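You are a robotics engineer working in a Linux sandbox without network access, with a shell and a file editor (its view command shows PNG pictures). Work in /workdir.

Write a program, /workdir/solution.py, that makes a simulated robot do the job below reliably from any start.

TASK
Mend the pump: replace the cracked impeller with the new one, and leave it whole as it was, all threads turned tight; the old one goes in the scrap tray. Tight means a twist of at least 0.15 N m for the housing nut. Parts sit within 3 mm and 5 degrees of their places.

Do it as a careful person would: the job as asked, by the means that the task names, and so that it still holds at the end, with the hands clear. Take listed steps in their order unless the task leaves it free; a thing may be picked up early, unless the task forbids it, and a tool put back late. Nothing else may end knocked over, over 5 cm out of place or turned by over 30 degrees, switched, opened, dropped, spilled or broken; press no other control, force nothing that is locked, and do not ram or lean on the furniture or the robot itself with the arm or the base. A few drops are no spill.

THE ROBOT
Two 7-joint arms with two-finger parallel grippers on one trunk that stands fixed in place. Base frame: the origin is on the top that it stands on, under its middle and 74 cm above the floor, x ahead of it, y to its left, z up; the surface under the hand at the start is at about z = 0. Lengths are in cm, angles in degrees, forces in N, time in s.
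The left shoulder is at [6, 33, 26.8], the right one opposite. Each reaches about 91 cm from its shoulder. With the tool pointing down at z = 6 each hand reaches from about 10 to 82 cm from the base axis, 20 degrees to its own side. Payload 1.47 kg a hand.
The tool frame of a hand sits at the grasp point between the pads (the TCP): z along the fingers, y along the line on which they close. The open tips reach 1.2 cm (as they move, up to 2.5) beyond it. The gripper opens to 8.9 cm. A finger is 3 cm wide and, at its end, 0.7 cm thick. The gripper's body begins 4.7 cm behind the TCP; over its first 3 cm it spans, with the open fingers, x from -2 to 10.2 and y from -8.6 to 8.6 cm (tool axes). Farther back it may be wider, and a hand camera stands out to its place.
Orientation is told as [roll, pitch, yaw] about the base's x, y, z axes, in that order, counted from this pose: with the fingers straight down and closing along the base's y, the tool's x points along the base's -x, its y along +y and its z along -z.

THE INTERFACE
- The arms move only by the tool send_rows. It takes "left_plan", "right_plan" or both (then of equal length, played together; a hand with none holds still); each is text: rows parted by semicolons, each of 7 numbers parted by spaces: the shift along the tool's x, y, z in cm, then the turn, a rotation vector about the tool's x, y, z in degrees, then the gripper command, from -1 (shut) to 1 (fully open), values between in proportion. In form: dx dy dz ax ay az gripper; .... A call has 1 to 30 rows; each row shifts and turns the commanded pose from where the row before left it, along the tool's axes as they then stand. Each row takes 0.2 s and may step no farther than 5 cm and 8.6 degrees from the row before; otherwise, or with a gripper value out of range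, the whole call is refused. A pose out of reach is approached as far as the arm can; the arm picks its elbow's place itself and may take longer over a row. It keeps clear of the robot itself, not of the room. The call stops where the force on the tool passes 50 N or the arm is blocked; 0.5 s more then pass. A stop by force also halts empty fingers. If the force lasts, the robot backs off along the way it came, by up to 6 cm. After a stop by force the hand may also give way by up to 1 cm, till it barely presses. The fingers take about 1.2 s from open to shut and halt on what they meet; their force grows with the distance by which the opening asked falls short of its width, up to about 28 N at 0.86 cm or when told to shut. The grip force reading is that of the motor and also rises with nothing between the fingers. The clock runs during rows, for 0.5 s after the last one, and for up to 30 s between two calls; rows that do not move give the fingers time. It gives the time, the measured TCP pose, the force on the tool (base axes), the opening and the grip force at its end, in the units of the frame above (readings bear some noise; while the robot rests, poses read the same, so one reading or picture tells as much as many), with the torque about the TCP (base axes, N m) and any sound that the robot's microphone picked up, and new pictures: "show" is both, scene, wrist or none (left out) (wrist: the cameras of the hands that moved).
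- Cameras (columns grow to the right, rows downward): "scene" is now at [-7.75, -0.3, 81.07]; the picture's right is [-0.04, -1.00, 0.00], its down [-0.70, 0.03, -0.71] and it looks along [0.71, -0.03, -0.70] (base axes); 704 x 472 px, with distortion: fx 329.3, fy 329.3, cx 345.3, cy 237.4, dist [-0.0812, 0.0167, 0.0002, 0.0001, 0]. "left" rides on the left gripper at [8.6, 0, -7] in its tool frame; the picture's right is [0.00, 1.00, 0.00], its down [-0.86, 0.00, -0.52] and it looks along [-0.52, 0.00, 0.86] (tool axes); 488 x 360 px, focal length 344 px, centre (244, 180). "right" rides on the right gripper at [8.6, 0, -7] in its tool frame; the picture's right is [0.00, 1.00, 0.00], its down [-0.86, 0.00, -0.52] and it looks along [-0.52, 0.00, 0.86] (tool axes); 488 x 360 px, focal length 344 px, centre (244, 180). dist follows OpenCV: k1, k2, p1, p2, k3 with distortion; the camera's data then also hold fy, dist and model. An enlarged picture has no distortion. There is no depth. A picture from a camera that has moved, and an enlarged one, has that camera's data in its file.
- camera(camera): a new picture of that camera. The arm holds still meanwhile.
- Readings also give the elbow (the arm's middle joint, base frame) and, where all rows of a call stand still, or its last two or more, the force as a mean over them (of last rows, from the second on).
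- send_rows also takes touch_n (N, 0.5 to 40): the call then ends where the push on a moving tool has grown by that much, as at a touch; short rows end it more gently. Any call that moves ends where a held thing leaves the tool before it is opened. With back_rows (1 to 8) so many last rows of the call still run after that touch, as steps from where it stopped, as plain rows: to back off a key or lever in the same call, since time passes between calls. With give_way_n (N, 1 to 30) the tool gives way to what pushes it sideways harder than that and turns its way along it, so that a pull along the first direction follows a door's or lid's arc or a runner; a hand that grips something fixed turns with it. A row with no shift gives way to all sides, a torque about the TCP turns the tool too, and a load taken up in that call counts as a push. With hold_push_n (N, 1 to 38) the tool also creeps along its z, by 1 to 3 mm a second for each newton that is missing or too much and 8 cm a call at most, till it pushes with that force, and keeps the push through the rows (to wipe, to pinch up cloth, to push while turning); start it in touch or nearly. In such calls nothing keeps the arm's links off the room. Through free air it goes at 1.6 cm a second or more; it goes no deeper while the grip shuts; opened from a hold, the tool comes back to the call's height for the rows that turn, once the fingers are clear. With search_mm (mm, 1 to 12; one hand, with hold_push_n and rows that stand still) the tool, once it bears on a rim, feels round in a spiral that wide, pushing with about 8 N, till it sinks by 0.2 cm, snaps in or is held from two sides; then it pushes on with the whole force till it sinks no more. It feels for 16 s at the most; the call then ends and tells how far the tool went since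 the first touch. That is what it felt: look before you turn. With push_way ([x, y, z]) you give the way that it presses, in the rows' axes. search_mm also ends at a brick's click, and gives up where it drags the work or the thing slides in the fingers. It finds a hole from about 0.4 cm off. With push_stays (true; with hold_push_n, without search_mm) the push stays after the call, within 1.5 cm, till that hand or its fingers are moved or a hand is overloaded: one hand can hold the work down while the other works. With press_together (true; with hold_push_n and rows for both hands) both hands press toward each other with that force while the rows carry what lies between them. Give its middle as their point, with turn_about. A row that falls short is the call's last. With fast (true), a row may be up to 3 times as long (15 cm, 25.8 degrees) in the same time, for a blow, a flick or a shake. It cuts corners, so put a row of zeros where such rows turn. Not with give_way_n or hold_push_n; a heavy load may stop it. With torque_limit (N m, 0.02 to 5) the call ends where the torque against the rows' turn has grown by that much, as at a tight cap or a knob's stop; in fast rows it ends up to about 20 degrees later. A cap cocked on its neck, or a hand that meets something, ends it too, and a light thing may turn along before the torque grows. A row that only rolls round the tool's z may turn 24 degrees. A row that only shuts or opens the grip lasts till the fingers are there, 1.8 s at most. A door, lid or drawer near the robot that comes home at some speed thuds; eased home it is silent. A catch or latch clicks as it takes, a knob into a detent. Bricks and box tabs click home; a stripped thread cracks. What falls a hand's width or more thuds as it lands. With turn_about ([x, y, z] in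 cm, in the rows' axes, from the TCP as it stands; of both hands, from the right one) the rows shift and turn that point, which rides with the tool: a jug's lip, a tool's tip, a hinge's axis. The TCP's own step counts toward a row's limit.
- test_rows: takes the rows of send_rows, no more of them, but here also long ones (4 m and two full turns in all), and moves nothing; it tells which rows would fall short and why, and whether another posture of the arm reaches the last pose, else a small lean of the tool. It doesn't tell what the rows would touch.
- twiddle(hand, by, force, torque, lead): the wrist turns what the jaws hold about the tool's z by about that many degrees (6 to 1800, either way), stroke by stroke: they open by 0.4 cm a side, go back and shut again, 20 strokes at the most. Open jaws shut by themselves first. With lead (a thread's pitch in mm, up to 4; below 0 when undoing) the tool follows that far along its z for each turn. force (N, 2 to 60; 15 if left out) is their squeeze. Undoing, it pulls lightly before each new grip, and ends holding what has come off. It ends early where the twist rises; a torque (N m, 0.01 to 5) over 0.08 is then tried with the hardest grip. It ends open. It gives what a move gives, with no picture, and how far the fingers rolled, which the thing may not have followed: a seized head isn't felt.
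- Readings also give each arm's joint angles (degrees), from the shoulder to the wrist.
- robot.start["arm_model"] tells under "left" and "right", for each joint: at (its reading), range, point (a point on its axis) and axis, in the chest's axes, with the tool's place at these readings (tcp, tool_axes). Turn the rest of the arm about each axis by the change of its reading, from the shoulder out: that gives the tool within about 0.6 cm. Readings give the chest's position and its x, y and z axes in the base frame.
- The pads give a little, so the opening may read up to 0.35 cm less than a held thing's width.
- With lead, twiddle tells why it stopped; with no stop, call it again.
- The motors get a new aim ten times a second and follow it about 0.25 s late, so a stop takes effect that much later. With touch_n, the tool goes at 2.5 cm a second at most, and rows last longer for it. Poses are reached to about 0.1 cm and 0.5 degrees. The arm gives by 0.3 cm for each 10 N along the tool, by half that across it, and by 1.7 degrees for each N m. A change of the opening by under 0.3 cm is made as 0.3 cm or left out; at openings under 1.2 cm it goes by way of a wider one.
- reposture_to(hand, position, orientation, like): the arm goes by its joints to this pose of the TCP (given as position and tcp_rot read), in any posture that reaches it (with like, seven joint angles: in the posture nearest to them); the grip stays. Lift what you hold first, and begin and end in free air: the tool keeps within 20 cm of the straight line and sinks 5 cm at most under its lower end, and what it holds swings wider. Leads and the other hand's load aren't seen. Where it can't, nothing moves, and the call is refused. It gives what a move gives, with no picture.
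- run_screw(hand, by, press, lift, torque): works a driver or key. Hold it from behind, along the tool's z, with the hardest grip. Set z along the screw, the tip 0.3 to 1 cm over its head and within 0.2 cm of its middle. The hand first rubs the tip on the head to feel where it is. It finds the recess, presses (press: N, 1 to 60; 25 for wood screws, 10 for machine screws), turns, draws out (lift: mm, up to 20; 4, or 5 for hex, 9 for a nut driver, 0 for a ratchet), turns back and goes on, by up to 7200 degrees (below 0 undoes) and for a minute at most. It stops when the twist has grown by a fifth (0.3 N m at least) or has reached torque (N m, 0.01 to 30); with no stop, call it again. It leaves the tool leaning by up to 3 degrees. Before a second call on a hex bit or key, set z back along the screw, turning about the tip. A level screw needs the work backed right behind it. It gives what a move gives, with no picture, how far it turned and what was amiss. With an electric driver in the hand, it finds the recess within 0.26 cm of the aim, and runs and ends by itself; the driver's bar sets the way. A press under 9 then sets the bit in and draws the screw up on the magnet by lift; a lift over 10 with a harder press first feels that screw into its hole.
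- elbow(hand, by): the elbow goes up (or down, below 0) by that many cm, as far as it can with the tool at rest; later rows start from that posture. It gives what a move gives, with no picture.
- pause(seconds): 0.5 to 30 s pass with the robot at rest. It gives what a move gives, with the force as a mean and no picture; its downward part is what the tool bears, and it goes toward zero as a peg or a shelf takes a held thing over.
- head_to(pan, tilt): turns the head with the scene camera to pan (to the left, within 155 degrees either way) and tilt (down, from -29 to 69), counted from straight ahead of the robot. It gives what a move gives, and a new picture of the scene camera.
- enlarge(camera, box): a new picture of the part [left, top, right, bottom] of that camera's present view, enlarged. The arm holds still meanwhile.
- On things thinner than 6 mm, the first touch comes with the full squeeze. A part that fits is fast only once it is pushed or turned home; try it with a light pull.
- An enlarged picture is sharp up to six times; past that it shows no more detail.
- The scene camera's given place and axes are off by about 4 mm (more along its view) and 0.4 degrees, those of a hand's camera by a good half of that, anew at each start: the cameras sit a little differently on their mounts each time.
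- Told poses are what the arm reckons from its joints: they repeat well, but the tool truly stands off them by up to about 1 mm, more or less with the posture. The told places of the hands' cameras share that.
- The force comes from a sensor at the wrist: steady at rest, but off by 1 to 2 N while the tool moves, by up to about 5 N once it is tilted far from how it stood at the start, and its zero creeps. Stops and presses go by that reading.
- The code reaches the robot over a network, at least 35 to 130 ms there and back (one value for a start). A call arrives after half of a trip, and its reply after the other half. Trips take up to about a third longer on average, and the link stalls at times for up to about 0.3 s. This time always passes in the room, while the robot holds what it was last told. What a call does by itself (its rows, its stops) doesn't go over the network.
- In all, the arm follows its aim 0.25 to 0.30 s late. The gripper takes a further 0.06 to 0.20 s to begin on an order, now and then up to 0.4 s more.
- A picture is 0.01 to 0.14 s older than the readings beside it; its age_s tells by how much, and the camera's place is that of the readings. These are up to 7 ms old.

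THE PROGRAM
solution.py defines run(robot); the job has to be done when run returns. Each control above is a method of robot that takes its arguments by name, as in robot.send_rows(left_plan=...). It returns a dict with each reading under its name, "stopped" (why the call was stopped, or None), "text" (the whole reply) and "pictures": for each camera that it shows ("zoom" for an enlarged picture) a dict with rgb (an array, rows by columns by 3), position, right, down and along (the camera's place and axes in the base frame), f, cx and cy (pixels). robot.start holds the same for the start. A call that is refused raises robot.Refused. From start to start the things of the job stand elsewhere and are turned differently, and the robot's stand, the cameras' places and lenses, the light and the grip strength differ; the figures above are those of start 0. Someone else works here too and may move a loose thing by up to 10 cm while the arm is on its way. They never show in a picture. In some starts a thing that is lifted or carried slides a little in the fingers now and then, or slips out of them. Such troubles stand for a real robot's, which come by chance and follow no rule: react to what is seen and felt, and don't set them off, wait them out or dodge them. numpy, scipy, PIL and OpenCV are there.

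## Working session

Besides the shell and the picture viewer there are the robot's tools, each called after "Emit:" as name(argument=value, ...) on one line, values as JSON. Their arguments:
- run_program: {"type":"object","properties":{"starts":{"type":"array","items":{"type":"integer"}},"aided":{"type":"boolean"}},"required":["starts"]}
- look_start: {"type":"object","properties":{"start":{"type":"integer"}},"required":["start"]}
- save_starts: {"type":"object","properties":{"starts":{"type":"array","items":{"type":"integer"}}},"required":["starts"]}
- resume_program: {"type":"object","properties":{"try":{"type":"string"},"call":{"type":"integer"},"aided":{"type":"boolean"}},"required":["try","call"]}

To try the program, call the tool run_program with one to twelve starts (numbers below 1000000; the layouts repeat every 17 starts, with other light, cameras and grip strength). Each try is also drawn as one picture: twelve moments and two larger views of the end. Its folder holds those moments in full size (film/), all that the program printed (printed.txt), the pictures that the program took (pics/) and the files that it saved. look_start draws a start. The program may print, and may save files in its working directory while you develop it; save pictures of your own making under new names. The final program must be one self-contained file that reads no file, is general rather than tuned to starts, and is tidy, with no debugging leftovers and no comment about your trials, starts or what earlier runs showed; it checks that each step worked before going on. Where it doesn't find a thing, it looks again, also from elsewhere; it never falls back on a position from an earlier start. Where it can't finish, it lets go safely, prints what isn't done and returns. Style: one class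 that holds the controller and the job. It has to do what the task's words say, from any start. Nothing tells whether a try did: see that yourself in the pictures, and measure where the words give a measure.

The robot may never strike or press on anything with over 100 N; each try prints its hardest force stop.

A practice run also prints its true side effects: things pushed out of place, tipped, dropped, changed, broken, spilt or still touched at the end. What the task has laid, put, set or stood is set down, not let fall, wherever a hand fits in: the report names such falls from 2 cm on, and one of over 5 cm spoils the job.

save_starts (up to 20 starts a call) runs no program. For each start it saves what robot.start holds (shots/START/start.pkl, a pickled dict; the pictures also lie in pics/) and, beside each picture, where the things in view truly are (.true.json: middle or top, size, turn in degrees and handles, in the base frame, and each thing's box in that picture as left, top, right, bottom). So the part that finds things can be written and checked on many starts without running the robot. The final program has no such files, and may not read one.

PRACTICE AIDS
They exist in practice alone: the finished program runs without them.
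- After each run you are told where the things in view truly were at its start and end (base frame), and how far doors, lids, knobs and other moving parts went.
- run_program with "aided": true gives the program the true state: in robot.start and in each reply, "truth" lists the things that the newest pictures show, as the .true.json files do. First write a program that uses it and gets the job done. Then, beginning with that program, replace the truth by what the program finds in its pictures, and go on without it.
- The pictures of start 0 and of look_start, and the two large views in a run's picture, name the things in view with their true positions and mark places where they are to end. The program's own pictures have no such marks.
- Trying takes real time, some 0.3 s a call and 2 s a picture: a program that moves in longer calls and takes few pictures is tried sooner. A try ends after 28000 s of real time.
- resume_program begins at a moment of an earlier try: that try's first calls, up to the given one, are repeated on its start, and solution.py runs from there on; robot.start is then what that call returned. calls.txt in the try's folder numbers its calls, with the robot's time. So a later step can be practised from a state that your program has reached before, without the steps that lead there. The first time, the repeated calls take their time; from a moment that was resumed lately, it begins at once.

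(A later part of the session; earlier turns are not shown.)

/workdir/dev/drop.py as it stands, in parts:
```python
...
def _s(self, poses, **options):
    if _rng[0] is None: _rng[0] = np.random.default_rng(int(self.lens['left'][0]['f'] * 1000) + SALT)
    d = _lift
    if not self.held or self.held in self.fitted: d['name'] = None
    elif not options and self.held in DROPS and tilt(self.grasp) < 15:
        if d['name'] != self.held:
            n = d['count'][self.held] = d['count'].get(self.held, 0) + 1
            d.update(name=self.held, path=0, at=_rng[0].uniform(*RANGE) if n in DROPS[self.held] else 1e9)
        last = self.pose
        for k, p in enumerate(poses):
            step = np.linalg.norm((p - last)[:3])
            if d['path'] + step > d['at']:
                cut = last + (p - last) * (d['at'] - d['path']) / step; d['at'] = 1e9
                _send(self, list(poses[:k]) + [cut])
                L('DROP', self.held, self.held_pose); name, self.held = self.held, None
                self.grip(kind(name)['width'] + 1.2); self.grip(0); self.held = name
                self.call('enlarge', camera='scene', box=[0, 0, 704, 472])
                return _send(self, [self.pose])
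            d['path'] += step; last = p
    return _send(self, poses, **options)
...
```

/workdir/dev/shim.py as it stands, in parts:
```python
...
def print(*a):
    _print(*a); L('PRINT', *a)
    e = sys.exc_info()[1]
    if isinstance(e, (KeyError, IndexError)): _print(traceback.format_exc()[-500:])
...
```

Emit:
run_program(starts=[121,122,123,124,126,127], aided=true)

```text
start 121: the program ran to its end; ended at 188 s after 147 calls; force stops 0; side effects: seapump nut0 is still touched; picture: runs/027_start121/film.png
truly, at the start (base frame, cm): impeller middle [7.3, 13.4, 1.1], turned 111.0 degrees; pump housing middle [27.2, 0.0, 9.9], turned -90.0 degrees; housing nut middle [30.6, 0.0, 11.5], turned -90.0 degrees; housing nut middle [23.7, 4.0, 11.5], turned -90.0 degrees; housing nut middle [23.7, -4.0, 11.5], turned -90.0 degrees; scrap tray top [34.0, 21.5, 1.3], turned -90.0 degrees; water pump leaflet middle [56.7, 26.2, 13.3], turned -89.0 degrees; scrap tray middle [34.0, 21.5, 2.3], turned -90.0 degrees; water pump body middle [26.0, 0.0, 6.4], turned -90.0 degrees; water pump kit board middle [28.0, 0.0, 0.5], turned -90.0 degrees; striped t-shirt middle [56.8, -13.0, 3.9], its own corners (two of the hem, then the upper outer ends) [[64.9, -13.5, 0.6], [57.3, -15.3, 0.5], [55.2, -3.2, 0.5], [62.9, -20.3, 0.7]], the middle of its top edge [47.8, -7.7, 0.5], 17% lying open; white washing basket middle [57.7, -12.0, 4.5], turned -90.0 degrees
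truly, at the end (base frame, cm): impeller middle [7.3, 13.4, 1.1], turned 111.0 degrees; pump housing middle [27.2, 0.0, 9.9], turned -90.0 degrees; housing nut middle [38.0, 1.1, 4.8], turned -32.0 degrees; housing nut middle [23.7, 4.0, 11.5], turned -90.0 degrees; housing nut middle [23.7, -4.0, 11.5], turned -90.0 degrees; scrap tray top [34.0, 21.5, 1.3], turned -90.0 degrees; water pump kit board middle [28.0, 0.0, 0.5], turned -90.0 degrees; water pump body middle [26.0, 0.0, 6.4], turned -90.0 degrees; scrap tray middle [34.0, 21.5, 2.3], turned -90.0 degrees; striped t-shirt middle [56.8, -13.0, 3.9], its own corners (two of the hem, then the upper outer ends) [[64.9, -13.5, 0.6], [57.3, -15.3, 0.5], [55.2, -3.2, 0.5], [62.9, -20.3, 0.7]], the middle of its top edge [47.8, -7.7, 0.5], 17% lying open; white washing basket middle [57.7, -12.0, 4.5], turned -90.0 degrees; water pump leaflet middle [56.7, 26.2, 13.3], turned -89.0 degrees
To take off the first nut: the first nut slipped out of the fingers.
To take off the first nut: the first nut slipped out of the fingers.
fetched True
end 187.9

start 122: the program ran to its end; ended at 208 s after 152 calls; force stops 0; side effects: seapump nut0 is still touched; picture: runs/027_start122/film.png
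truly, at the start (base frame, cm): impeller middle [18.7, -7.6, 2.0], turned 93.0 degrees; pump housing middle [27.2, -20.0, 9.9], turned -90.0 degrees; housing nut middle [30.6, -20.0, 11.5], turned -90.0 degrees; housing nut middle [23.7, -16.0, 11.5], turned -90.0 degrees; housing nut middle [23.7, -24.0, 11.5], turned -90.0 degrees; scrap tray top [30.8, -2.4, 1.3], turned 5.0 degrees; water pump leaflet middle [55.2, 7.9, 13.3], turned -91.0 degrees; scrap tray middle [30.8, -2.4, 2.3], turned 5.0 degrees; striped t-shirt middle [56.8, -33.0, 3.9], its own corners (two of the hem, then the upper outer ends) [[64.9, -33.5, 0.6], [57.3, -35.3, 0.5], [55.2, -23.2, 0.5], [62.9, -40.3, 0.7]], the middle of its top edge [47.8, -27.7, 0.5], 17% lying open; white washing basket middle [57.7, -32.0, 4.5], turned -90.0 degrees; water pump body middle [26.0, -20.0, 6.4], turned -90.0 degrees; water pump kit board middle [28.0, -20.0, 0.5], turned -90.0 degrees
truly, at the end (base frame, cm): impeller middle [18.7, -7.6, 2.0], turned 93.0 degrees; pump housing middle [27.1, -20.0, 9.9], turned -90.0 degrees; housing nut middle [38.0, -21.0, 4.9], turned -82.0 degrees; housing nut middle [23.7, -16.1, 11.5], turned -90.0 degrees; housing nut middle [23.7, -24.0, 11.5], turned -90.0 degrees; scrap tray top [30.8, -2.4, 1.3], turned 5.0 degrees; water pump kit board middle [28.0, -20.0, 0.5], turned -90.0 degrees; water pump body middle [26.0, -20.0, 6.4], turned -90.0 degrees; scrap tray middle [30.8, -2.4, 2.3], turned 5.0 degrees; striped t-shirt middle [56.8, -33.0, 3.9], its own corners (two of the hem, then the upper outer ends) [[64.9, -33.5, 0.6], [57.3, -35.3, 0.5], [55.2, -23.2, 0.5], [62.9, -40.3, 0.7]], the middle of its top edge [47.8, -27.7, 0.5], 17% lying open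; white washing basket middle [57.7, -32.0, 4.5], turned -90.0 degrees; water pump leaflet middle [55.2, 7.9, 13.3], turned -91.0 degrees
To take off the first nut: the first nut slipped out of the fingers.
To take off the first nut: the first nut slipped out of the fingers.
fetched True
end 208.1

start 123: the program ran to its end; ended at 278 s after 175 calls; force stops 0; side effects: none; picture: runs/027_start123/film.png
truly, at the start (base frame, cm): impeller middle [75.5, 13.1, 1.7], turned -140.0 degrees; pump housing middle [60.0, -2.2, 9.9], turned -180.0 degrees; housing nut middle [60.0, -5.6, 11.5], turned -180.0 degrees; housing nut middle [64.0, 1.3, 11.5], turned -180.0 degrees; housing nut middle [56.0, 1.3, 11.5], turned -180.0 degrees; scrap tray top [81.5, -9.0, 1.3], turned 180.0 degrees; striped t-shirt middle [47.0, -31.8, 3.9], its own corners (two of the hem, then the upper outer ends) [[46.5, -39.9, 0.6], [44.7, -32.3, 0.5], [56.8, -30.2, 0.5], [39.7, -37.9, 0.7]], the middle of its top edge [52.3, -22.8, 0.5], 17% lying open; white washing basket middle [48.0, -32.7, 4.5], turned 180.0 degrees; water pump body middle [60.0, -1.0, 6.4], turned 180.0 degrees; water pump kit board middle [60.0, -3.0, 0.5], turned 180.0 degrees
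truly, at the end (base frame, cm): impeller middle [75.5, 13.1, 1.7], turned -140.0 degrees; pump housing middle [60.0, -2.2, 9.9], turned -180.0 degrees; housing nut middle [50.0, -12.7, 2.0], turned -14.0 degrees; housing nut middle [64.0, 1.3, 11.5], turned -180.0 degrees; housing nut middle [56.0, 1.3, 11.5], turned -180.0 degrees; scrap tray top [81.5, -9.0, 1.3], turned -180.0 degrees; scrap tray middle [81.5, -9.0, 2.3], turned -180.0 degrees; water pump body middle [60.0, -1.0, 6.4], turned -180.0 degrees; water pump kit board middle [60.0, -3.0, 0.5], turned -180.0 degrees; blue enamel mug middle [33.4, -79.8, 16.0], turned -30.0 degrees; red enamel mug middle [15.5, -81.6, 16.0], turned -160.0 degrees; egg middle [55.0, -77.0, 14.1], turned 20.0 degrees; long gas lighter middle [-3.3, -75.0, 13.2], turned 0.0 degrees; striped t-shirt middle [47.0, -31.8, 3.9], its own corners (two of the hem, then the upper outer ends) [[46.5, -39.9, 0.6], [44.7, -32.3, 0.5], [56.8, -30.2, 0.5], [39.7, -37.9, 0.7]], the middle of its top edge [52.3, -22.8, 0.5], 17% lying open; water pump leaflet middle [86.6, -30.8, 13.3], turned -176.0 degrees; white washing basket middle [48.0, -32.7, 4.5], turned 180.0 degrees
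To take off the first nut: the first nut slipped out of the fingers.
To take off the first nut: no hand finds a way to the first nut.
To take off the first nut: the first nut is not where it was seen.
To take off the first nut: the right hand did not get through.
To take off the first nut: the first nut is not where it was seen.
To take off the first nut: the right hand did not get through.
To take off the first nut: no hand finds a way to the first nut.
To take off the first nut: no hand finds a way to the first nut.
GAVE UP 1
end 277.8

start 124: the program ran to its end; ended at 256 s after 198 calls; force stops 0; side effects: seapump nut0 is still touched; picture: runs/027_start124/film.png
truly, at the start (base frame, cm): impeller middle [15.3, 15.0, 1.1], turned 175.0 degrees; pump housing middle [32.2, 0.0, 9.9], turned -90.0 degrees; housing nut middle [35.6, 0.0, 11.5], turned -90.0 degrees; housing nut middle [28.7, 4.0, 11.5], turned -90.0 degrees; housing nut middle [28.7, -4.0, 11.5], turned -90.0 degrees; scrap tray top [39.0, 21.5, 1.3], turned -90.0 degrees; scrap tray middle [39.0, 21.5, 2.3], turned -90.0 degrees; water pump leaflet middle [60.8, 32.1, 13.3], turned -89.0 degrees; water pump body middle [31.0, 0.0, 6.4], turned -90.0 degrees; water pump kit board middle [33.0, 0.0, 0.5], turned -90.0 degrees; striped t-shirt middle [61.8, -13.0, 3.9], its own corners (two of the hem, then the upper outer ends) [[69.9, -13.4, 0.6], [62.3, -15.3, 0.5], [60.2, -3.2, 0.5], [67.9, -20.3, 0.7]], the middle of its top edge [52.8, -7.7, 0.5], 17% lying open; white washing basket middle [62.7, -12.0, 4.5], turned -90.0 degrees
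truly, at the end (base frame, cm): impeller middle [15.3, 15.0, 1.1], turned 175.0 degrees; pump housing middle [32.2, 0.0, 9.9], turned -90.0 degrees; housing nut middle [44.0, 1.0, 4.9], turned -25.0 degrees; housing nut middle [28.7, 4.0, 11.5], turned -90.0 degrees; housing nut middle [28.7, -4.0, 11.5], turned -90.0 degrees; scrap tray top [39.0, 21.5, 1.3], turned -90.0 degrees; water pump kit board middle [33.0, 0.0, 0.5], turned -90.0 degrees; water pump body middle [31.0, 0.0, 6.4], turned -90.0 degrees; scrap tray middle [39.0, 21.5, 2.3], turned -90.0 degrees; striped t-shirt middle [61.8, -13.0, 3.9], its own corners (two of the hem, then the upper outer ends) [[69.9, -13.4, 0.6], [62.3, -15.3, 0.5], [60.2, -3.2, 0.5], [67.9, -20.3, 0.7]], the middle of its top edge [52.8, -7.7, 0.5], 17% lying open; white washing basket middle [62.7, -12.0, 4.5], turned -90.0 degrees; water pump leaflet middle [60.8, 32.1, 13.3], turned -89.0 degrees
To take off the first nut: the first nut slipped out of the fingers.
To take off the first nut: the first nut slipped out of the fingers.
To fetch: no hand finds a way to the first nut.
fetched True
end 256.0

start 126: the program ran to its end; ended at 251 s after 171 calls; force stops 0; side effects: none; picture: runs/027_start126/film.png
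truly, at the start (base frame, cm): impeller middle [13.6, 6.1, 2.0], turned 27.0 degrees; pump housing middle [27.2, -5.0, 9.9], turned -90.0 degrees; housing nut middle [30.6, -5.0, 11.5], turned -90.0 degrees; housing nut middle [23.7, -1.0, 11.5], turned -90.0 degrees; housing nut middle [23.7, -9.0, 11.5], turned -90.0 degrees; scrap tray top [34.0, 16.5, 1.3], turned -90.0 degrees; water pump leaflet middle [54.8, 21.0, 13.3], turned -90.0 degrees; scrap tray middle [34.0, 16.5, 2.3], turned -90.0 degrees; water pump body middle [26.0, -5.0, 6.4], turned -90.0 degrees; water pump kit board middle [28.0, -5.0, 0.5], turned -90.0 degrees; striped t-shirt middle [56.9, -18.0, 3.9], its own corners (two of the hem, then the upper outer ends) [[64.9, -18.4, 0.6], [57.3, -20.3, 0.5], [55.2, -8.2, 0.5], [62.9, -25.3, 0.7]], the middle of its top edge [47.8, -12.7, 0.5], 17% lying open; white washing basket middle [57.7, -17.0, 4.5], turned -90.0 degrees
truly, at the end (base frame, cm): impeller middle [13.6, 6.1, 2.0], turned 27.0 degrees; pump housing middle [27.2, -5.0, 9.9], turned -90.0 degrees; housing nut middle [38.7, -3.9, 2.0], turned -33.0 degrees; housing nut middle [23.7, -1.0, 11.5], turned -90.0 degrees; housing nut middle [23.8, -9.0, 11.5], turned -90.0 degrees; scrap tray top [34.0, 16.5, 1.3], turned -90.0 degrees
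To take off the first nut: the first nut slipped out of the fingers.
To take off the first nut: the first nut is not where it was seen.
To take off the first nut: the first nut was missed by the fingers.
To take off the first nut: the first nut is not where it was seen.
To take off the first nut: no hand finds a way to the first nut.
To take off the first nut: the first nut is not where it was seen.
To take off the first nut: no hand finds a way to the first nut.
To take off the first nut: no hand finds a way to the first nut.
GAVE UP 1
end 251.0

start 127: the program ran to its end; ended at 189 s after 147 calls; force stops 0; side effects: seapump nut0 is still touched; picture: runs/027_start127/film.png
truly, at the start (base frame, cm): impeller middle [69.6, 11.6, 2.0], turned -144.0 degrees; pump housing middle [60.0, -2.2, 9.9], turned -180.0 degrees; housing nut middle [60.0, -5.6, 11.5], turned -180.0 degrees; housing nut middle [64.0, 1.3, 11.5], turned -180.0 degrees; housing nut middle [56.0, 1.3, 11.5], turned -180.0 degrees; scrap tray top [81.5, -9.0, 1.3], turned -180.0 degrees; striped t-shirt middle [47.0, -31.8, 3.9], its own corners (two of the hem, then the upper outer ends) [[46.5, -39.9, 0.6], [44.7, -32.3, 0.5], [56.8, -30.2, 0.5], [39.7, -37.9, 0.7]], the middle of its top edge [52.3, -22.8, 0.5], 17% lying open; white washing basket middle [48.0, -32.7, 4.5], turned 180.0 degrees; water pump body middle [60.0, -1.0, 6.4], turned -180.0 degrees; water pump kit board middle [60.0, -3.0, 0.5], turned -180.0 degrees
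truly, at the end (base frame, cm): impeller middle [69.6, 11.6, 2.0], turned -143.0 degrees; pump housing middle [60.0, -2.1, 9.9], turned -180.0 degrees; housing nut middle [45.9, -1.0, 4.8], turned -8.0 degrees; housing nut middle [64.0, 1.3, 11.5], turned -180.0 degrees; housing nut middle [56.0, 1.3, 11.5], turned -180.0 degrees; scrap tray top [81.5, -9.0, 1.3], turned -180.0 degrees; water pump body middle [60.0, -1.0, 6.4], turned -180.0 degrees; water pump kit board middle [60.0, -3.0, 0.5], turned -180.0 degrees; striped t-shirt middle [47.0, -31.8, 3.9], its own corners (two of the hem, then the upper outer ends) [[46.5, -39.9, 0.6], [44.7, -32.3, 0.5], [56.8, -30.2, 0.5], [39.7, -37.9, 0.7]], the middle of its top edge [52.3, -22.8, 0.5], 17% lying open; white washing basket middle [48.0, -32.7, 4.5], turned 180.0 degrees; scrap tray middle [81.5, -9.0, 2.3], turned -180.0 degrees
To take off the first nut: the first nut slipped out of the fingers.
To take off the first nut: the first nut slipped out of the fingers.
fetched True
end 189.0
```

```bash
cd /workdir && sed -i "s/int(self.lens\['left'\]\[0\]\['f'\] \* 1000)/int(self.lens['left'][0]['image'].sum() + self.aim['left'][0] * 1e3)/" dev/drop.py && cat > dev/rec.py <<'EOF'
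import sys, re
# the log from the first drop on, in short
d = sys.argv[1]; key = sys.argv[2] if len(sys.argv) > 2 else 'nut'; on = False; n = 0
for l in open(d + '/log.txt'):
    if l.startswith('DROP') or 'slipped' in l: on = True
    if not on: continue
    l = re.sub(r' +', ' ', l.strip())
    if l.startswith('TRUTH'):
        t = [x for x in l[6:].split('; ') if key in x and not re.search(r', 11\.5\] t0', x)]
        if t: print('  T', '; '.join(t))
    elif l.startswith('match') and ' pump ' not in l: print('  ', re.sub(r'moved \[.*?\] ', '', l))
    elif l.startswith(('DROP', 'PRINT', 'goal', '> pick_up', '> set_down', '> look_round', 'EXC', '==')) or 'out of reach' in l or 'stopped' in l: print(l[:150])
EOF
python3 dev/rec.py runs/027_start126 | head -48
```

```text
DROP first nut [ 38.11 -5.08 16.63 -60.43 -0.13 -0.18]
  T housing nut [38.6, -3.9, 2.0] t64 y-18.0
PRINT To take off the first nut: the first nut slipped out of the fingers.
> pick_up first nut
goal [ 38.1 -5.08 15.9 -90. 0. 0. ] cost 0.0
   match 12 first nut r 3 [ 38.84 -3.6 0.9 -58.64 0. 0. ] q 0.74 0.0s n 1
   match 13 first nut r 3 [ 38.68 -3.74 1.1 -56.44 -7.85 4.61] q 0.82 0.9s n 36
goal [ 38.69 -3.53 4.18 -76.68 -1.16 -2.8 ] cost 0.606
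   match 14 first nut r 1 [ 38.63 -3.72 1.48 -56.95 -19.43 0.68] q 0.85 0.0s n 1
   match 15 first nut r 1 [ 38.64 -3.61 1.91 -56.18 -25.21 -3.39] q 0.92 0.7s n 36
PRINT To take off the first nut: the first nut is not where it was seen.
> pick_up first nut
goal [ 38.64 -3.61 16.91 -30. 0. 0. ] cost 0.0
   match 16 first nut r 3 [ 38.39 -4.34 1.63 -55.19 -28.35 -0.04] q 0.86 0.1s n 1
   match 17 first nut r 3 [ 38.3 -4.27 1.63 -53.29 -26.37 2.41] q 0.89 2.1s n 108
goal [ 38.43 -2.9 4.71 -33.29 -26.37 2.41] cost 2.649
   match 18 first nut r 1 [ 38.1 -3.55 1.66 -49.36 -28.47 2.42] q 0.81 0.0s n 1
   match 19 first nut r 1 [ 38.74 -3.81 1.2 -54.46 -23.05 -10.21] q 0.89 0.7s n 36
PRINT To take off the first nut: the first nut was missed by the fingers.
> pick_up first nut
goal [ 38.74 -3.81 16.2 -90. 0. 0. ] cost 0.0
  T housing nut [38.7, -3.9, 2.0] t90 y-33.0
   match 20 first nut r 3 [ 39.05 -4.68 -0.37 -50.2 -26.2 -0.95] q 0.71 0.0s n 1
   match 21 first nut r 3 [ 39.37 -3.46 0.66 -55.57 -4.07 -14.72] q 0.88 0.8s n 36
goal [ 38.58 -3.25 3.65 -195.57 -4.07 -14.72] cost 2.892
   match 22 first nut r 1 [ 38.99 -4.33 -0.53 -53.53 -11.83 -13.86] q 0.91 0.0s n 1
   match 23 first nut r 1 [ 39.05 -4.3 -0.03 -56.5 -12.58 -14.68] q 0.93 0.3s n 36
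PRINT To take off the first nut: the first nut is not where it was seen.
> pick_up first nut
goal [ 38.99 -4.33 14.47 -90. 0. 0. ] cost 0.0
   match 24 first nut r 3 [ 39.03 -4.98 -1.37 -57.18 -4.24 -14.27] q 0.83 0.0s n 1
   match 25 first nut r 3 [ 39.27 -3.28 0.95 -51.54 -6.97 -14.35] q 0.85 0.9s n 36
goal None cost
goal None cost
PRINT To take off the first nut: no hand finds a way to the first nut.
> pick_up first nut
goal [ 39.03 -4.98 13.63 -270. 0. 0. ] cost 0.0
   match 32 first nut r 3 [ 39.5 -2.61 -1.98 -57.19 1.41 -10.33] q 0.71 0.0s n 1
   match 33 first nut r 3 [ 39.21 -4.18 0.57 -52.1 -12.87 -9.48] q 0.89 0.9s n 36
goal [ 38.7 -3.49 3.55 -232.1 -12.87 -9.48] cost 4.27
   match 34 first nut r 1 [ 39.24 -3.96 -0.58 -49.57 -8.24 -17.35] q 0.86 0.0s n 1
   match 35 first nut r 1 [ 37.48 -2.69 0.61 -50.14 57.03 71.56] q 0.95 0.4s n 36
PRINT To take off the first nut: the first nut is not where it was seen.
> pick_up first nut
goal [ 37.48 -2.69 15.61 -60. 0. 0. ] cost 0.0
   match 36 first nut r 3 [ 38.47 -4.41 -0.59 -49.6 59.15 74.33] q 0.73 0.0s n 1
   match 37 first nut r 3 [ 39.37 -5.35 0.56 -51.38 -81.38 -39.19] q 0.87 0.8s n 36
goal None cost
```

```bash
cd /workdir && ls && wc -l src/*.py && ls runs | tail -30 && cat src/job.py
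```

```text
dev
pics
runs
shots
solution.py
src
start0
  239 src/geo.py
  834 src/job.py
   87 src/shapes.py
  224 src/vision.py
 1384 total
017_start9
018_start9
019_start9
020_start0
020_start14
020_start3
020_start9
021_start0
022_start0
023_start0
024_start0
025_start0
026_start101
026_start102
026_start103
026_start104
026_start105
026_start106
026_start107
026_start108
026_start109
026_start110
026_start111
026_start112
027_start121
027_start122
027_start123
027_start124
027_start126
027_start127
# ---------------------------------------------------------------- the controller and the job

class PumpMender:
    """A step that has to be taken again raises LookupError; one that can't be done, RuntimeError."""

    def __init__(self, robot):
        self.robot, self.state = robot, dict(robot.start)
        self.aim, self.opening, self.lens, self.mount = {}, {}, {}, {}
        for hand, side in SIDE.items():
            place, roll = np.array(self.state[hand + '_position']), self.state[hand + '_joint angles'][6]
            self.aim[hand] = self.measured(hand, middle_yaw(hand, place) + side * roll)
            self.opening[hand] = self.state[hand + '_width']
            self.lens[hand] = view_of(robot.start['pictures'][hand]), self.aim[hand]
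        self.hand = None            # the hand in the work area; the other is parked
        self.worker = None          # the hand that works on the pump
        self.held = None            # the name of what the hand holds
        self.grasp = None           # its pose in the hand's frame
        self.lying = {}             # where the loose things were last seen
        self.fitted = {'old impeller', 'housing', *NUTS}
        self.stud = dict(zip(NUTS, STUDS))
        self.idle_twist = 0.        # the torque that the open hand reads
        self.veer = 0               # turns the preferred yaw, so that each attempt comes from another side
        self.grid = ground(MAP_MIDDLE, BOARD_TOP, MAP_HALF, CELL)
        self.board_room = self.free_room = self.scene = None

    # ---- moving

    def call(self, control, **arguments):
        reply = getattr(self.robot, control)(**arguments)
        self.state.update(reply)
        return reply

    def measured(self, hand, yaw_near=None):
        rotation = Rotation.from_euler('xyz', self.state[hand + '_tcp_rot'], degrees=True).as_matrix()
        return pose_of(np.array(self.state[hand + '_position'], float), rotation,
                       self.aim[hand][3] if yaw_near is None else yaw_near)

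    def reading(self, name):
        return np.array(self.state[self.hand + '_' + name])

    @property
    def pose(self):
        return self.aim[self.hand]

    @property
    def held_pose(self):
        return compose(self.measured(self.hand), self.grasp)

    def send(self, poses, **options):
        """Leads the hand through the poses; tells whether it got to the last."""
        hand = self.hand
        for first in range(0, len(poses), 30):
            part = [self.pose, *poses[first:first + 30]]
            reply = self.call('send_rows', **{hand + '_plan': rows_text(part, self.opening[hand])}, **options)
            short = bool(reply['stopped']) or 'out of reach' in reply['text']
            self.aim[hand] = self.measured(hand, part[len(part) // 2][3]) if short else part[-1]
            if self.held and self.reading('width') < .6 * kind(self.held)['width']:
                at, pump = self.held_pose, self.lying['pump']
                z = pump[2] + NUT_SEAT if apart(at, pump) < 5.5 else self.ground_at(at)
                self.lose(self.held, pose_at(at, z, at[3]), 'slipped out of the fingers')
            if short:
                return False
        return True

    def lose(self, name, pose, how):
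        """Notes that the part is no longer where it was taken to be."""
        self.held, self.lying[name] = None, pose
        self.fitted.discard(name)
        raise LookupError('the %s %s' % (name, how))

    def move(self, goal, step=3., **options):
        return self.send(line(self.pose, goal, step), **options)

    def push(self, rise):
        """A small step up or down that gives way to what pushes the hand sideways; gives the upward force."""
        self.move(self.pose + [*(.015 * self.reading('wrist_force')[:2]), rise, 0, 0, 0], .15)
        return self.reading('wrist_force')[2]

    def roll_to(self, yaw, degrees=23.9, **options):
        return self.send(line(self.pose, pose_at(self.pose, self.pose[2], yaw, self.pose[4:]), 1, degrees), **options)

    def grip(self, width):
        self.opening[self.hand] = width
        self.send([self.pose])
        return float(self.reading('width'))

    def reaches(self, poses):
        plan = {self.hand + '_plan': rows_text(thinned([self.pose, *poses], 31), self.opening[self.hand])}
        return 'short' not in self.robot.test_rows(**plan)['text']

    def way_to(self, goal):
        """Poses that lead to the goal: straight, by a place with room to turn, or after rolling the camera
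        out of the way. None if there are none."""
        hand, here, step = self.hand, self.pose, 3. if self.held else 4.5
        before, after = (carried_to(hand, pose, OPEN_PLACE, TRAVEL + 5) for pose in (here, goal))
        ways = [route(hand, here, goal, step),
                route(hand, here, before, step) + line(before, after, step) + route(hand, after, goal, step)]
        if here[2] > 15:
            unrolled = pose_at(here, here[2], middle_yaw(hand, here), here[4:])
            ways.append(line(here, unrolled, step) + route(hand, unrolled, goal, step))
        return next(filter(self.reaches, ways), None)

    def anchor(self):
        """Takes the free hand to be where it reads, so that the next move makes up for the difference."""
        self.aim[self.hand] = self.pose + .7 * (self.measured(self.hand) - self.pose)

    def try_go(self, goal):
        poses = self.way_to(goal)
        if not poses or not self.send(poses):
            return False
        self.anchor()
        return True

    def go(self, goal):
        if not self.try_go(goal):
            raise LookupError('the %s hand did not get through' % self.hand)

    def park(self):
        if self.hand:
            place = shoulder(self.hand)[:2] + 30 * heading(50 * SIDE[self.hand])
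            self.go(carried_to(self.hand, self.pose, place, PARKED))

    def use(self, hand):
        if hand != self.hand:
            self.park()
            self.hand = hand
        if hand not in self.mount:
            self.calibrate()

    # ---- choosing places

    def on_map(self, layer, points):
        cells = np.round((np.asarray(points)[..., :2] - self.grid[0, 0, :2]) / CELL).astype(int)
        return layer[tuple(np.moveaxis(np.clip(cells, 0, len(layer) - 1), -1, 0))]

    def ground_at(self, points):
        return np.where(self.on_map(self.board_room, points) > 0, BOARD_TOP, 0.)

    def room_at(self, points, but):
        """How far the points are from all known things but one; over the pump, its finer shape counts."""
        over = points[:, 2].min() > PLATE_TOP
        return np.min([np.full(len(points), 50.)]
                      + [gaps(self.shape_of(name) if over else kind(name)['bulk'], pose, points)
                         for name, pose in self.lying.items() if name != but], 0)

    def cost(self, goal, name):
        """How badly the hand fits there when it is opened for the named thing."""
        points = np.vstack([hand_points(kind(name)['opening']) @ axes(goal).T + goal[:3],
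                            wrist(self.hand, goal) + 7 * np.vstack([np.eye(3), -np.eye(3)])])
        tight = np.maximum(1.2 - self.room_at(points, name), 0) ** 2 \
            + np.maximum(2 - self.on_map(self.free_room, points), 0) * (points[:, 2] < 28) / 4 \
            + np.maximum(self.ground_at(points) + .1 - points[:, 2], 0) * 10
        return tight.sum() + strain(self.hand, goal) + tilt(goal) / 10

    def choose(self, goals, name, yaw=None, extra=0.):
        """The best of the goals that the hand can reach, or None. It prefers that yaw, else the present one."""
        goals = [wound(self.hand, goal) for goal in goals]
        yaw = (self.pose[3] if yaw is None else yaw) + self.veer
        costs = np.array([self.cost(goal, name) + abs(goal[3] - yaw) / 300 for goal in goals])
        ranked = [goals[k] for k in np.argsort(costs + extra) if costs[k] < 25]
        return next((goal for goal in ranked[:10] + ranked[10:100:6] if self.way_to(goal)), None)

    def hands_for(self, place):
        """The hands that might reach the place, the fitter first."""
        if self.held:
            return [self.hand]
        costs = {hand: place_strain(hand, place) + 3 * (hand != self.worker) for hand in SIDE}
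        return [hand for hand in sorted(SIDE, key=costs.get) if costs[hand] < min(costs.values()) + 40]

    def free_spots(self, name):
        """A few places where the part can stand: on the board or, second best, on the table beside it."""
        radius, cells = kind(name)['radius'], self.grid[::4, ::4].reshape(-1, 3)
        inset = self.on_map(self.board_room, cells)
        cells = np.c_[cells[:, :2], self.ground_at(cells)][
            (abs(inset) > min(radius, 3.5) + 1.5) & (inset > -10) & (cells[:, 0] > 14 + radius)
            & (self.on_map(self.free_room, cells) > radius + 1)]
        room = self.room_at(cells + [0, 0, .3], name) - radius
        if 'tray' in self.lying:
            room[gaps(TRAY, self.lying['tray'], cells + UP) < 0] = 0
        costs = [np.maximum(5 - gap, 0) ** 2 / 2 + apart(cell, self.lying['pump']) / 5 + 5 * (cell[2] == 0)
                 + sum(place_strain(hand, cell) for hand in (self.hand, self.worker))
                 for cell, gap in zip(cells, room)]
        spots = []
        for k in np.argsort(costs):
            if room[k] > 1 and all(apart(cells[k], spot) > 5 for spot in spots):
                spots.append(cells[k])
        return spots[:6]

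    # ---- looking

    def look(self, middle, radius):
        """An enlarged view from the hand's camera of what lies within the radius of a point."""
        pose, (lens, taken_at) = self.measured(self.hand), self.lens[self.hand]
        point = axes(taken_at) @ ((middle - pose[:3]) @ axes(pose)) + taken_at[:3]
        return view_of(self.enlarge(self.hand, lens, point, radius), self.mount.get(self.hand, np.zeros(6)),
                       [(fingers(self.reading('width')), pose)])

    def look_at(self, name, guess, radius):
        """A view of where the thing may be, which knows what stands in the way."""
        part = kind(name)
        view = self.look(middle_of(name, guess), part['radius'] + radius)
        if self.held and name != self.held:
            view['covers'].append((kind(self.held)['shape'], self.held_pose))
        if name == 'pump':
            view['covers'] += [(kind(other)['bulk'], self.seat_pose(other))
                               for other in self.fitted if 'impeller' in other]
        elif name != 'tray' and 'tray' in self.lying:
            view['covers'].append((TRAY_BULK[1:], self.lying['tray']))
        return view

    def enlarge(self, camera, view, point, radius):
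        size = np.array(view['rgb'].shape[1::-1]) / 2
        half = size * np.clip(view['f'] * radius / np.linalg.norm(point - view['eye']) / size[1], 1 / 6, 1)
        middle = np.clip(project(view, point), half, 2 * size - half)
        box = [int(round(edge)) for edge in (*(middle - half), *(middle + half))]
        return self.call('enlarge', camera=camera, box=box)['pictures']['zoom']

    def shape_of(self, name):
        if name != 'pump':
            return kind(name)['shape']
        parts = [part for part in sorted(self.fitted) if 'impeller' not in part]
        return BARE_PUMP + [prism for part in parts for prism in shifted(kind(part)['shape'], *self.seat(part))]

    def seat(self, name):
        return (self.stud[name], NUT_SEAT) if name in NUTS else (np.zeros(2), PLATE_TOP)

    def seat_pose(self, name):
        return compose(self.lying['pump'], pose_at(*self.seat(name)))

    def match(self, view, name, guesses, radius, swing=360, free=FLAT, likely=lambda pose: True):
        """The pose of the named thing near one of the guesses, and the share of its edges that confirm it."""
        shape, part = self.shape_of(name), kind(name)
        step, extent = 20 / min(part['radius'], 5), radius + part['radius']
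        count = min(swing, part['period'] / 2) // step
        found = []
        for guess in guesses:
            poses = [guess + [0, 0, 0, yaw, 0, 0] for yaw in np.arange(-count, count + 1) * step]
            cell = .06 if extent < 5 else .1 if extent < 12 else .16
            found += [item for item in best_matches(view, shape, poses, radius, cell)[:3] if likely(item[1])]
        best = guesses[0], 0.
        for _, pose in sorted(found, key=lambda item: -item[0])[:30]:
            pose, quality, _ = fit([view], shape, pose, free)
            if quality > best[1] and likely(pose):
                best = pose, quality
            if best[1] > SURE:
                break
        return best

    def survey(self):
        """Maps the board and the free table round it from the head's camera."""
        self.park()
        for head in (None, (0, 60), (0, 42), (35, 55), (-35, 55)):
            reply = self.call('head_to', pan=head[0], tilt=head[1]) if head else self.call('camera', camera='scene')
            self.scene = view_of(reply['pictures']['scene'])
            hue, saturation, value = seen = colours(self.scene, self.grid)
            green = patches(morphed(coloured('board', *seen), cv2.MORPH_OPEN, 3))
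            if green and green[0].sum() * CELL ** 2 > 700:
                break
        else:
            raise RuntimeError("the kit's board is not in sight")
        board = morphed(hull(green[0]), cv2.MORPH_DILATE, 3)
        rim = morphed(board, cv2.MORPH_DILATE, 17) & ~board & (value > 0)
        table = (np.abs(hue - np.median(hue[rim])) < 9) & (saturation > .65 * np.median(saturation[rim]))
        free = morphed(table | morphed(board, cv2.MORPH_DILATE, 5), cv2.MORPH_CLOSE, 3)
        for patch in patches(~free):
            free |= patch & (patch.sum() * CELL ** 2 < 100)
        free = next(patch for patch in patches(free) if patch[board].any())
        self.board_room = room_within(board) - room_within(~board)
        self.free_room = room_within(free | (self.grid[..., 0] < 14))

    def sightings(self, view, name):
        """Places where the view shows the thing's colour in about its size, the likeliest first."""
        fine = ground(MAP_MIDDLE, BOARD_TOP + 1, MAP_HALF, CELL / 2)
        seen = colours(view, fine)
        mask = coloured(name, *seen) & ~coloured('board', *seen)
        mask &= self.on_map(self.board_room if name == 'pump' else self.free_room, fine) > 0
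        mask = morphed(morphed(mask, cv2.MORPH_CLOSE, 3), cv2.MORPH_OPEN, 7 if name == 'pump' else 3)
        area, found = np.pi * kind(name)['radius'] ** 2, []
< truncated lines 322-531 >
...ift = self.see_lying(name, pose, 1) and middle_of(name, self.lying[name]) - middle_of(name, pose)
        if shift is False or np.linalg.norm(shift) > 1.2 or axes(pose)[:, 2] @ axes(self.lying[name])[:, 2] < .95:
            raise LookupError('the %s is not where it was seen' % name)
        goal[:3] += shift
        self.go(backed(goal, 4))
        self.close_on(name, goal, self.lying[name])
        del self.lying[name]
        self.move(raised(self.pose, 3), 1)

    def let_go(self, opening):
        pose, self.held = self.held_pose, None
        self.grip(opening)
        self.move(backed(self.pose, 4.5), 1.5)
        return pose

    def set_down(self, places):
        """Sets the held part on the best of the places that the hand can reach, as upright as it can."""
        name, part = self.held, kind(self.held)
        self.see_held()
        goals, against = [], []
        for (rank, place), yaw in product(enumerate(places), range(0, 360, 30)):
            hold = compose(pose_at(place, place[2], yaw), inverse(self.grasp))
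            ways = [(leaned(self.hand, hold, by, place), by / 10) for by in range(0, 31 if 'impeller' in name else 1, 10)]
            if tilt(self.grasp) > TOPPLED:
                ways += [(swung(hold, by * axes(hold)[:, 1], place), abs(by) / 7) for by in (-90, 90, 180)]
            for goal, extra in ways:
                goals.append(raised(goal, place[2] - lowest(part['shape'], compose(goal, self.grasp))))
                against.append(extra + rank / 2)
        goal = self.choose(goals, name, extra=against)
        if goal is None:
            raise LookupError('the %s hand finds no place for the %s' % (self.hand, name))
        self.go(raised(goal, 5.5))
        if self.move(raised(goal, 1), .5, touch_n=2.5) and not self.move(raised(goal, -1.5), .1, touch_n=2):
            self.lying[name] = self.let_go(part['width'] + 1.3)
        else:
            self.move(raised(goal, 5.5))
            self.free_room[np.linalg.norm(self.grid[..., :2] - goal[:2], axis=2) < 5] = 0
            raise LookupError('the place for the %s is not as it was seen' % name)

    def set_aside(self):
        self.set_down(self.free_spots(self.held))

    def fetch(self, name):
        """Gets the part squarely into the working hand, if need be by setting it down and taking it anew."""
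        for limit in (6, 6, 15, 15, 15):
            self.pick_up(name)
            self.see_held()
            if self.hand == self.worker and tilt(self.grasp) < limit:
                return
            self.set_aside()
        raise LookupError('the %s does not come squarely into the hand' % name)

    # ---- working on the pump

    def work_yaw(self, name, turns, extra=0.):
        """The hand's best yaw at the part's seat, of these turns from the pump's."""
        seat = self.seat_pose(name)
        goal = self.choose([pose_at(seat, seat[2] + kind(name)['grip'], seat[3] + by) for by in turns],
                           'pump', middle_yaw(self.hand, seat), extra)
        if goal is None:
            raise LookupError('the %s hand finds no way to the pump' % self.hand)
        return goal[3]

    def grip_yaw(self, name):
        """The hand's yaw for a fitted part: by the impeller, the fingers have to pass between the studs."""
        if 'impeller' in name:
            return self.work_yaw(name, range(0, 360, 60), np.array([0, 4, 4] * 2))
        return self.work_yaw(name, range(0, 360, 20))

    def grip_fitted(self, name):
        """Grips a part where it sits on the pump."""
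        self.use(self.worker)
        self.opening[self.hand] = kind(name)['width'] + 1.5
        yaw = self.grip_yaw(name)
        self.see_pump(yaw)
        seat = self.seat_pose(name)
        goal = pose_at(seat, seat[2] + kind(name)['grip'], yaw)
        self.go(raised(goal, 5))
        seen = self.see_fitted(name)
        if seen is None and not self.veer:
            raise LookupError('the %s is not seen on the pump' % name)
        gap = 0 if seen is None or seen < .2 else seen
        self.go(raised(goal, gap + 3))
        self.close_on(name, raised(goal, gap), raised(seat, gap))

    def foot_height(self):
        """How high the held part's foot is over its seat."""
        return self.held_pose[2] - self.seat_pose(self.held)[2]

    def roll_range(self):
        """The least and the greatest yaw that the hand can roll to from here."""
        pose, middle = self.pose, middle_yaw(self.hand, self.pose)
        return [next((yaw for yaw in np.linspace(middle + way * ROLL, pose[3], 10)
                      if self.reaches(line(pose, pose_at(pose, pose[2], yaw + 6 * way), 1, 12))), pose[3])
                for way in (-1, 1)]

    def regrip(self, yaw, height):
        """Rolls the opened fingers to the yaw and grips anew the nut, which is that high over its seat."""
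        name, self.held = self.held, None
        seat, grip = self.seat_pose(name), kind(name)['grip']
        self.grip(3.2)
        self.anchor()
        self.move(pose_at(seat, seat[2] + height + grip, self.pose[3]))
        self.roll_to(yaw)
        self.idle_twist = self.reading('wrist_torque')[2]
        self.held, self.grasp = name, pose_at((0, 0), -grip)
        self.grip(0)

    def twist(self):
        return float(self.reading('wrist_torque')[2] - self.idle_twist)

    def unscrew(self, name):
        """Turns the held nut until a light pull lifts it off its stud."""
        (low, high), height = self.roll_range(), self.foot_height()
        for _ in range(40):
            self.regrip(low, height)
            self.roll_to(high)
            start, height = self.pose, height + PITCH * (self.pose[3] - low) / 360
            if height > .5:
                if self.move(raised(start, 1.2), .15, touch_n=6):
                    return
                self.move(start)
            if height > 1.3:
                break
        self.let_go(3.4)
        raise LookupError('the %s does not come off' % name)

    def pull_off(self, name):
        """Draws the held part straight up until it is free."""
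        start = self.pose
        for _ in range(20):
            force = self.push(.3)
            if self.foot_height() > 2.6 or force < -44:
                break
        if force < -8:
            self.move(start, .2, touch_n=40)
            self.let_go(kind(name)['opening'])
            raise LookupError('the %s does not come off' % name)

    def take_off(self, name):
        """Gets the part off the pump and into the hand."""
        if name in self.fitted:
            if not self.held:
                self.grip_fitted(name)
            if name in NUTS:
                self.unscrew(name)
            else:
                self.pull_off(name)
            self.fitted.remove(name)
        self.pick_up(name)

    def put_on(self, name, entry, sunk):
        """Lines the part up over its seat at the entry height and feeds it on until it is below the other."""
        self.fetch(name)
        if name == 'housing':
            yaw = self.work_yaw(name, np.array([0, 120, 240]) - self.grasp[3], np.array([0, 6, 6]))
        else:
            yaw = self.grip_yaw(name)
        self.see_pump(yaw)
        for height in (entry + 2.5, entry + .8, entry):
            self.see_held()
            target = raised(self.seat_pose(name), height)
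            target[3] = nearest(target[3], yaw + self.grasp[3], {'housing': 120, 'new impeller': 15}.get(name, 1))
            over = compose(target, inverse(self.grasp))
            self.go(over)
        if not self.move(raised(self.pose, -entry - .5), .1, touch_n=2 if name in NUTS else 4):
            if self.foot_height() > sunk:
                self.send([self.pose] * 10, hold_push_n=5, search_mm=3)
                self.aim[self.hand] = self.measured(self.hand)
            if self.foot_height() < sunk:
                self.fitted.add(name)
                return
        self.move(raised(over, 3), .5)
        raise LookupError('the %s does not find its seat' % name)

    def check_seated(self, name):
        """Makes sure that the part sits home; if it doesn't, it is taken off for another attempt."""
        for _ in range(2):
            self.opening[self.hand] = 8.9
            self.see_pump(self.work_yaw(name, range(0, 360, 30)))
            seat = self.seat_pose(name)
            self.go(pose_at(seat, seat[2] + kind(name)['grip'] + 4.5, self.pose[3]))
            seen = self.see_fitted(name)
            if seen is not None and seen < .25:
                return
            self.veer += 70
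        self.take_off(name)
        raise LookupError('the %s did not sit home' % name)

    def press_home(self, name):
        """Presses the part down with the shut finger tips."""
        seat = self.seat_pose(name)
        over = pose_at(seat, seat[2] + kind(name)['height'] + finger_reach(0) + 2.5, self.pose[3])
        self.go(over)
        self.grip(0)
        if not self.move(raised(over, -3), .15, touch_n=4):
            for _ in range(25):
                if self.push(-.25) > 36:
                    break
        self.move(over, .5)

    def start_thread(self):
        """Turns the nut that has just been put on, about its own axis and before it is let go."""
        (low, high), axis = self.roll_range(), self.held_pose
        for yaw in (min(high, max(self.pose[3], low + 150)), low):
            by = yaw - self.pose[3]
            self.send([swung(self.pose, part * UP, axis) for part in np.linspace(0, by, int(abs(by) / 8) + 2)[1:]],
                      torque_limit=TIGHT)

    def run_down(self, name, least, enough):
        """Turns the held nut down until it takes enough twist, or the least that will do."""
        (low, high), height = self.roll_range(), max(0, self.foot_height())
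        for _ in range(25):
            self.regrip(high, height)
            self.move(raised(self.pose, -.05))
            free = self.roll_to(low, 16, torque_limit=SNUG) and self.twist() < SNUG
            height = max(0, height - PITCH * (high - self.pose[3]) / 360)
            if not free and self.feel_twist(low, high, height, enough) > least:
                return
        self.let_go(3.4)
        raise LookupError('the %s does not get tight' % name)

    def feel_twist(self, low, high, height, enough):
        """Turns the nut on in small steps until the twist is enough; gives the greatest twist."""
        self.regrip(high, height)
        most = 0
        for yaw in np.arange(high - 6, max(low, high - 110), -6):
            self.roll_to(yaw)
            most = max(most, self.twist())
            if most > enough:
                break
        return most

    def ease(self, by):
        """Turns the held nut back."""
        low, high = self.roll_range()
        strokes = int(np.ceil(by / max(high - low, 30)))
        for _ in range(strokes):
            self.regrip(low, 0)
            self.roll_to(low + by / strokes)

    # ---- the job

    def get_ready(self):
        for self.hand in SIDE:
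            self.park()
        self.find_pump()
        self.spot_from_head('tray')
        for place in self.sightings(self.scene, 'new impeller')[:1]:
            self.lying['new impeller'] = pose_at(place, self.ground_at(place))
        self.worker = min(SIDE, key=lambda hand: max(
            abs(apart(self.lying[name], shoulder(hand)) - 48) for name in ('pump', 'tray') if name in self.lying))
        self.use(self.worker)

    def remove(self, name):
        self.take_off(name)
        self.set_aside()

    def scrap(self, name):
        self.take_off(name)
        self.find('tray')
        self.set_down([self.lying['tray'][:3] + .4 * UP])
        self.find('tray')
        if not self.see_lying(name, self.lying[name], 2):
            self.find(name)
        tray, part = self.lying['tray'], self.lying[name]
        if gaps(TRAY, tray, pose_at(middle_of(name, part), tray[2] + 1.4)[None, :3])[0] > -1.3 \
                or lowest(IMPELLER, part) > tray[2] + 1.4:
            raise LookupError('the %s is not in the tray' % name)

    def fit_impeller(self, name):
        if name not in self.fitted:
            self.put_on(name, 2.5, 2.25)
            for _ in range(20):
                if self.push(-.25) > 36 or self.foot_height() < .15:
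                    break
            self.move(self.measured(self.hand), .3)
            self.let_go(6.4)
        self.press_home(name)
        self.check_seated(name)

    def fit_housing(self, name):
        if name not in self.fitted:
            self.put_on(name, 2.8, .3)
            self.let_go(4.4)
        self.check_seated(name)

    def screw_on(self, name, slack=0):
        """Screws the nut tight, or leaves it slack by that angle: a nut that is tight too early tips the housing."""
        if name not in self.fitted:
            self.put_on(name, 1.7, .75)
            self.start_thread()
        elif not self.held:
            self.grip_fitted(name)
        if slack:
            self.run_down(name, SNUG, SNUG)
            self.ease(slack)
        else:
            self.run_down(name, TIGHT, ENOUGH)
        self.let_go(3.4)
        self.check_seated(name)

    def steps(self):
        return [('find the kit', self.get_ready)] \
            + [('take off the ' + name, self.remove, name) for name in (*NUTS, 'housing')] \
            + [('put the old impeller in the scrap tray', self.scrap, 'old impeller'),
               ('fit the new impeller', self.fit_impeller, 'new impeller'),
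               ('put the housing back', self.fit_housing, 'housing')] \
            + [('run the %s down' % name, self.screw_on, name, slack) for name, slack in zip(NUTS, (220, 70))] \
            + [('screw the %s tight' % name, self.screw_on, name) for name in NUTS[::-1]] \
            + [('take the hands clear', self.park)]

    def attempt(self, task, step, *arguments):
        """Takes the step, again if it goes wrong; tells whether it got done."""
        for count in range(ATTEMPTS):
            self.veer = 55 * ((count + 1) // 2) * (-1) ** count
            try:
                step(*arguments)
                return True
            except (LookupError, self.robot.Refused) as trouble:
                print('To %s: %s.' % (task, trouble))
            except RuntimeError as trouble:
                print('To %s: %s.' % (task, trouble))
                break
        return False

    def withdraw(self):
        """Lets go of what the hand holds where it is safe, and takes the hand clear."""
        if self.held in self.fitted:
            self.let_go(kind(self.held)['opening'])
        elif self.held:
            self.set_aside()
        self.park()

    def mend(self):
        steps = self.steps()
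        while steps and self.attempt(*steps[0]):
            steps.pop(0)
        if steps:
            self.attempt('let go and withdraw', self.withdraw)
            print('Not done: %s.' % '; '.join(step[0] for step in steps))
        else:
            print('The pump is mended.')


def run(robot):
    PumpMender(robot).mend()
```

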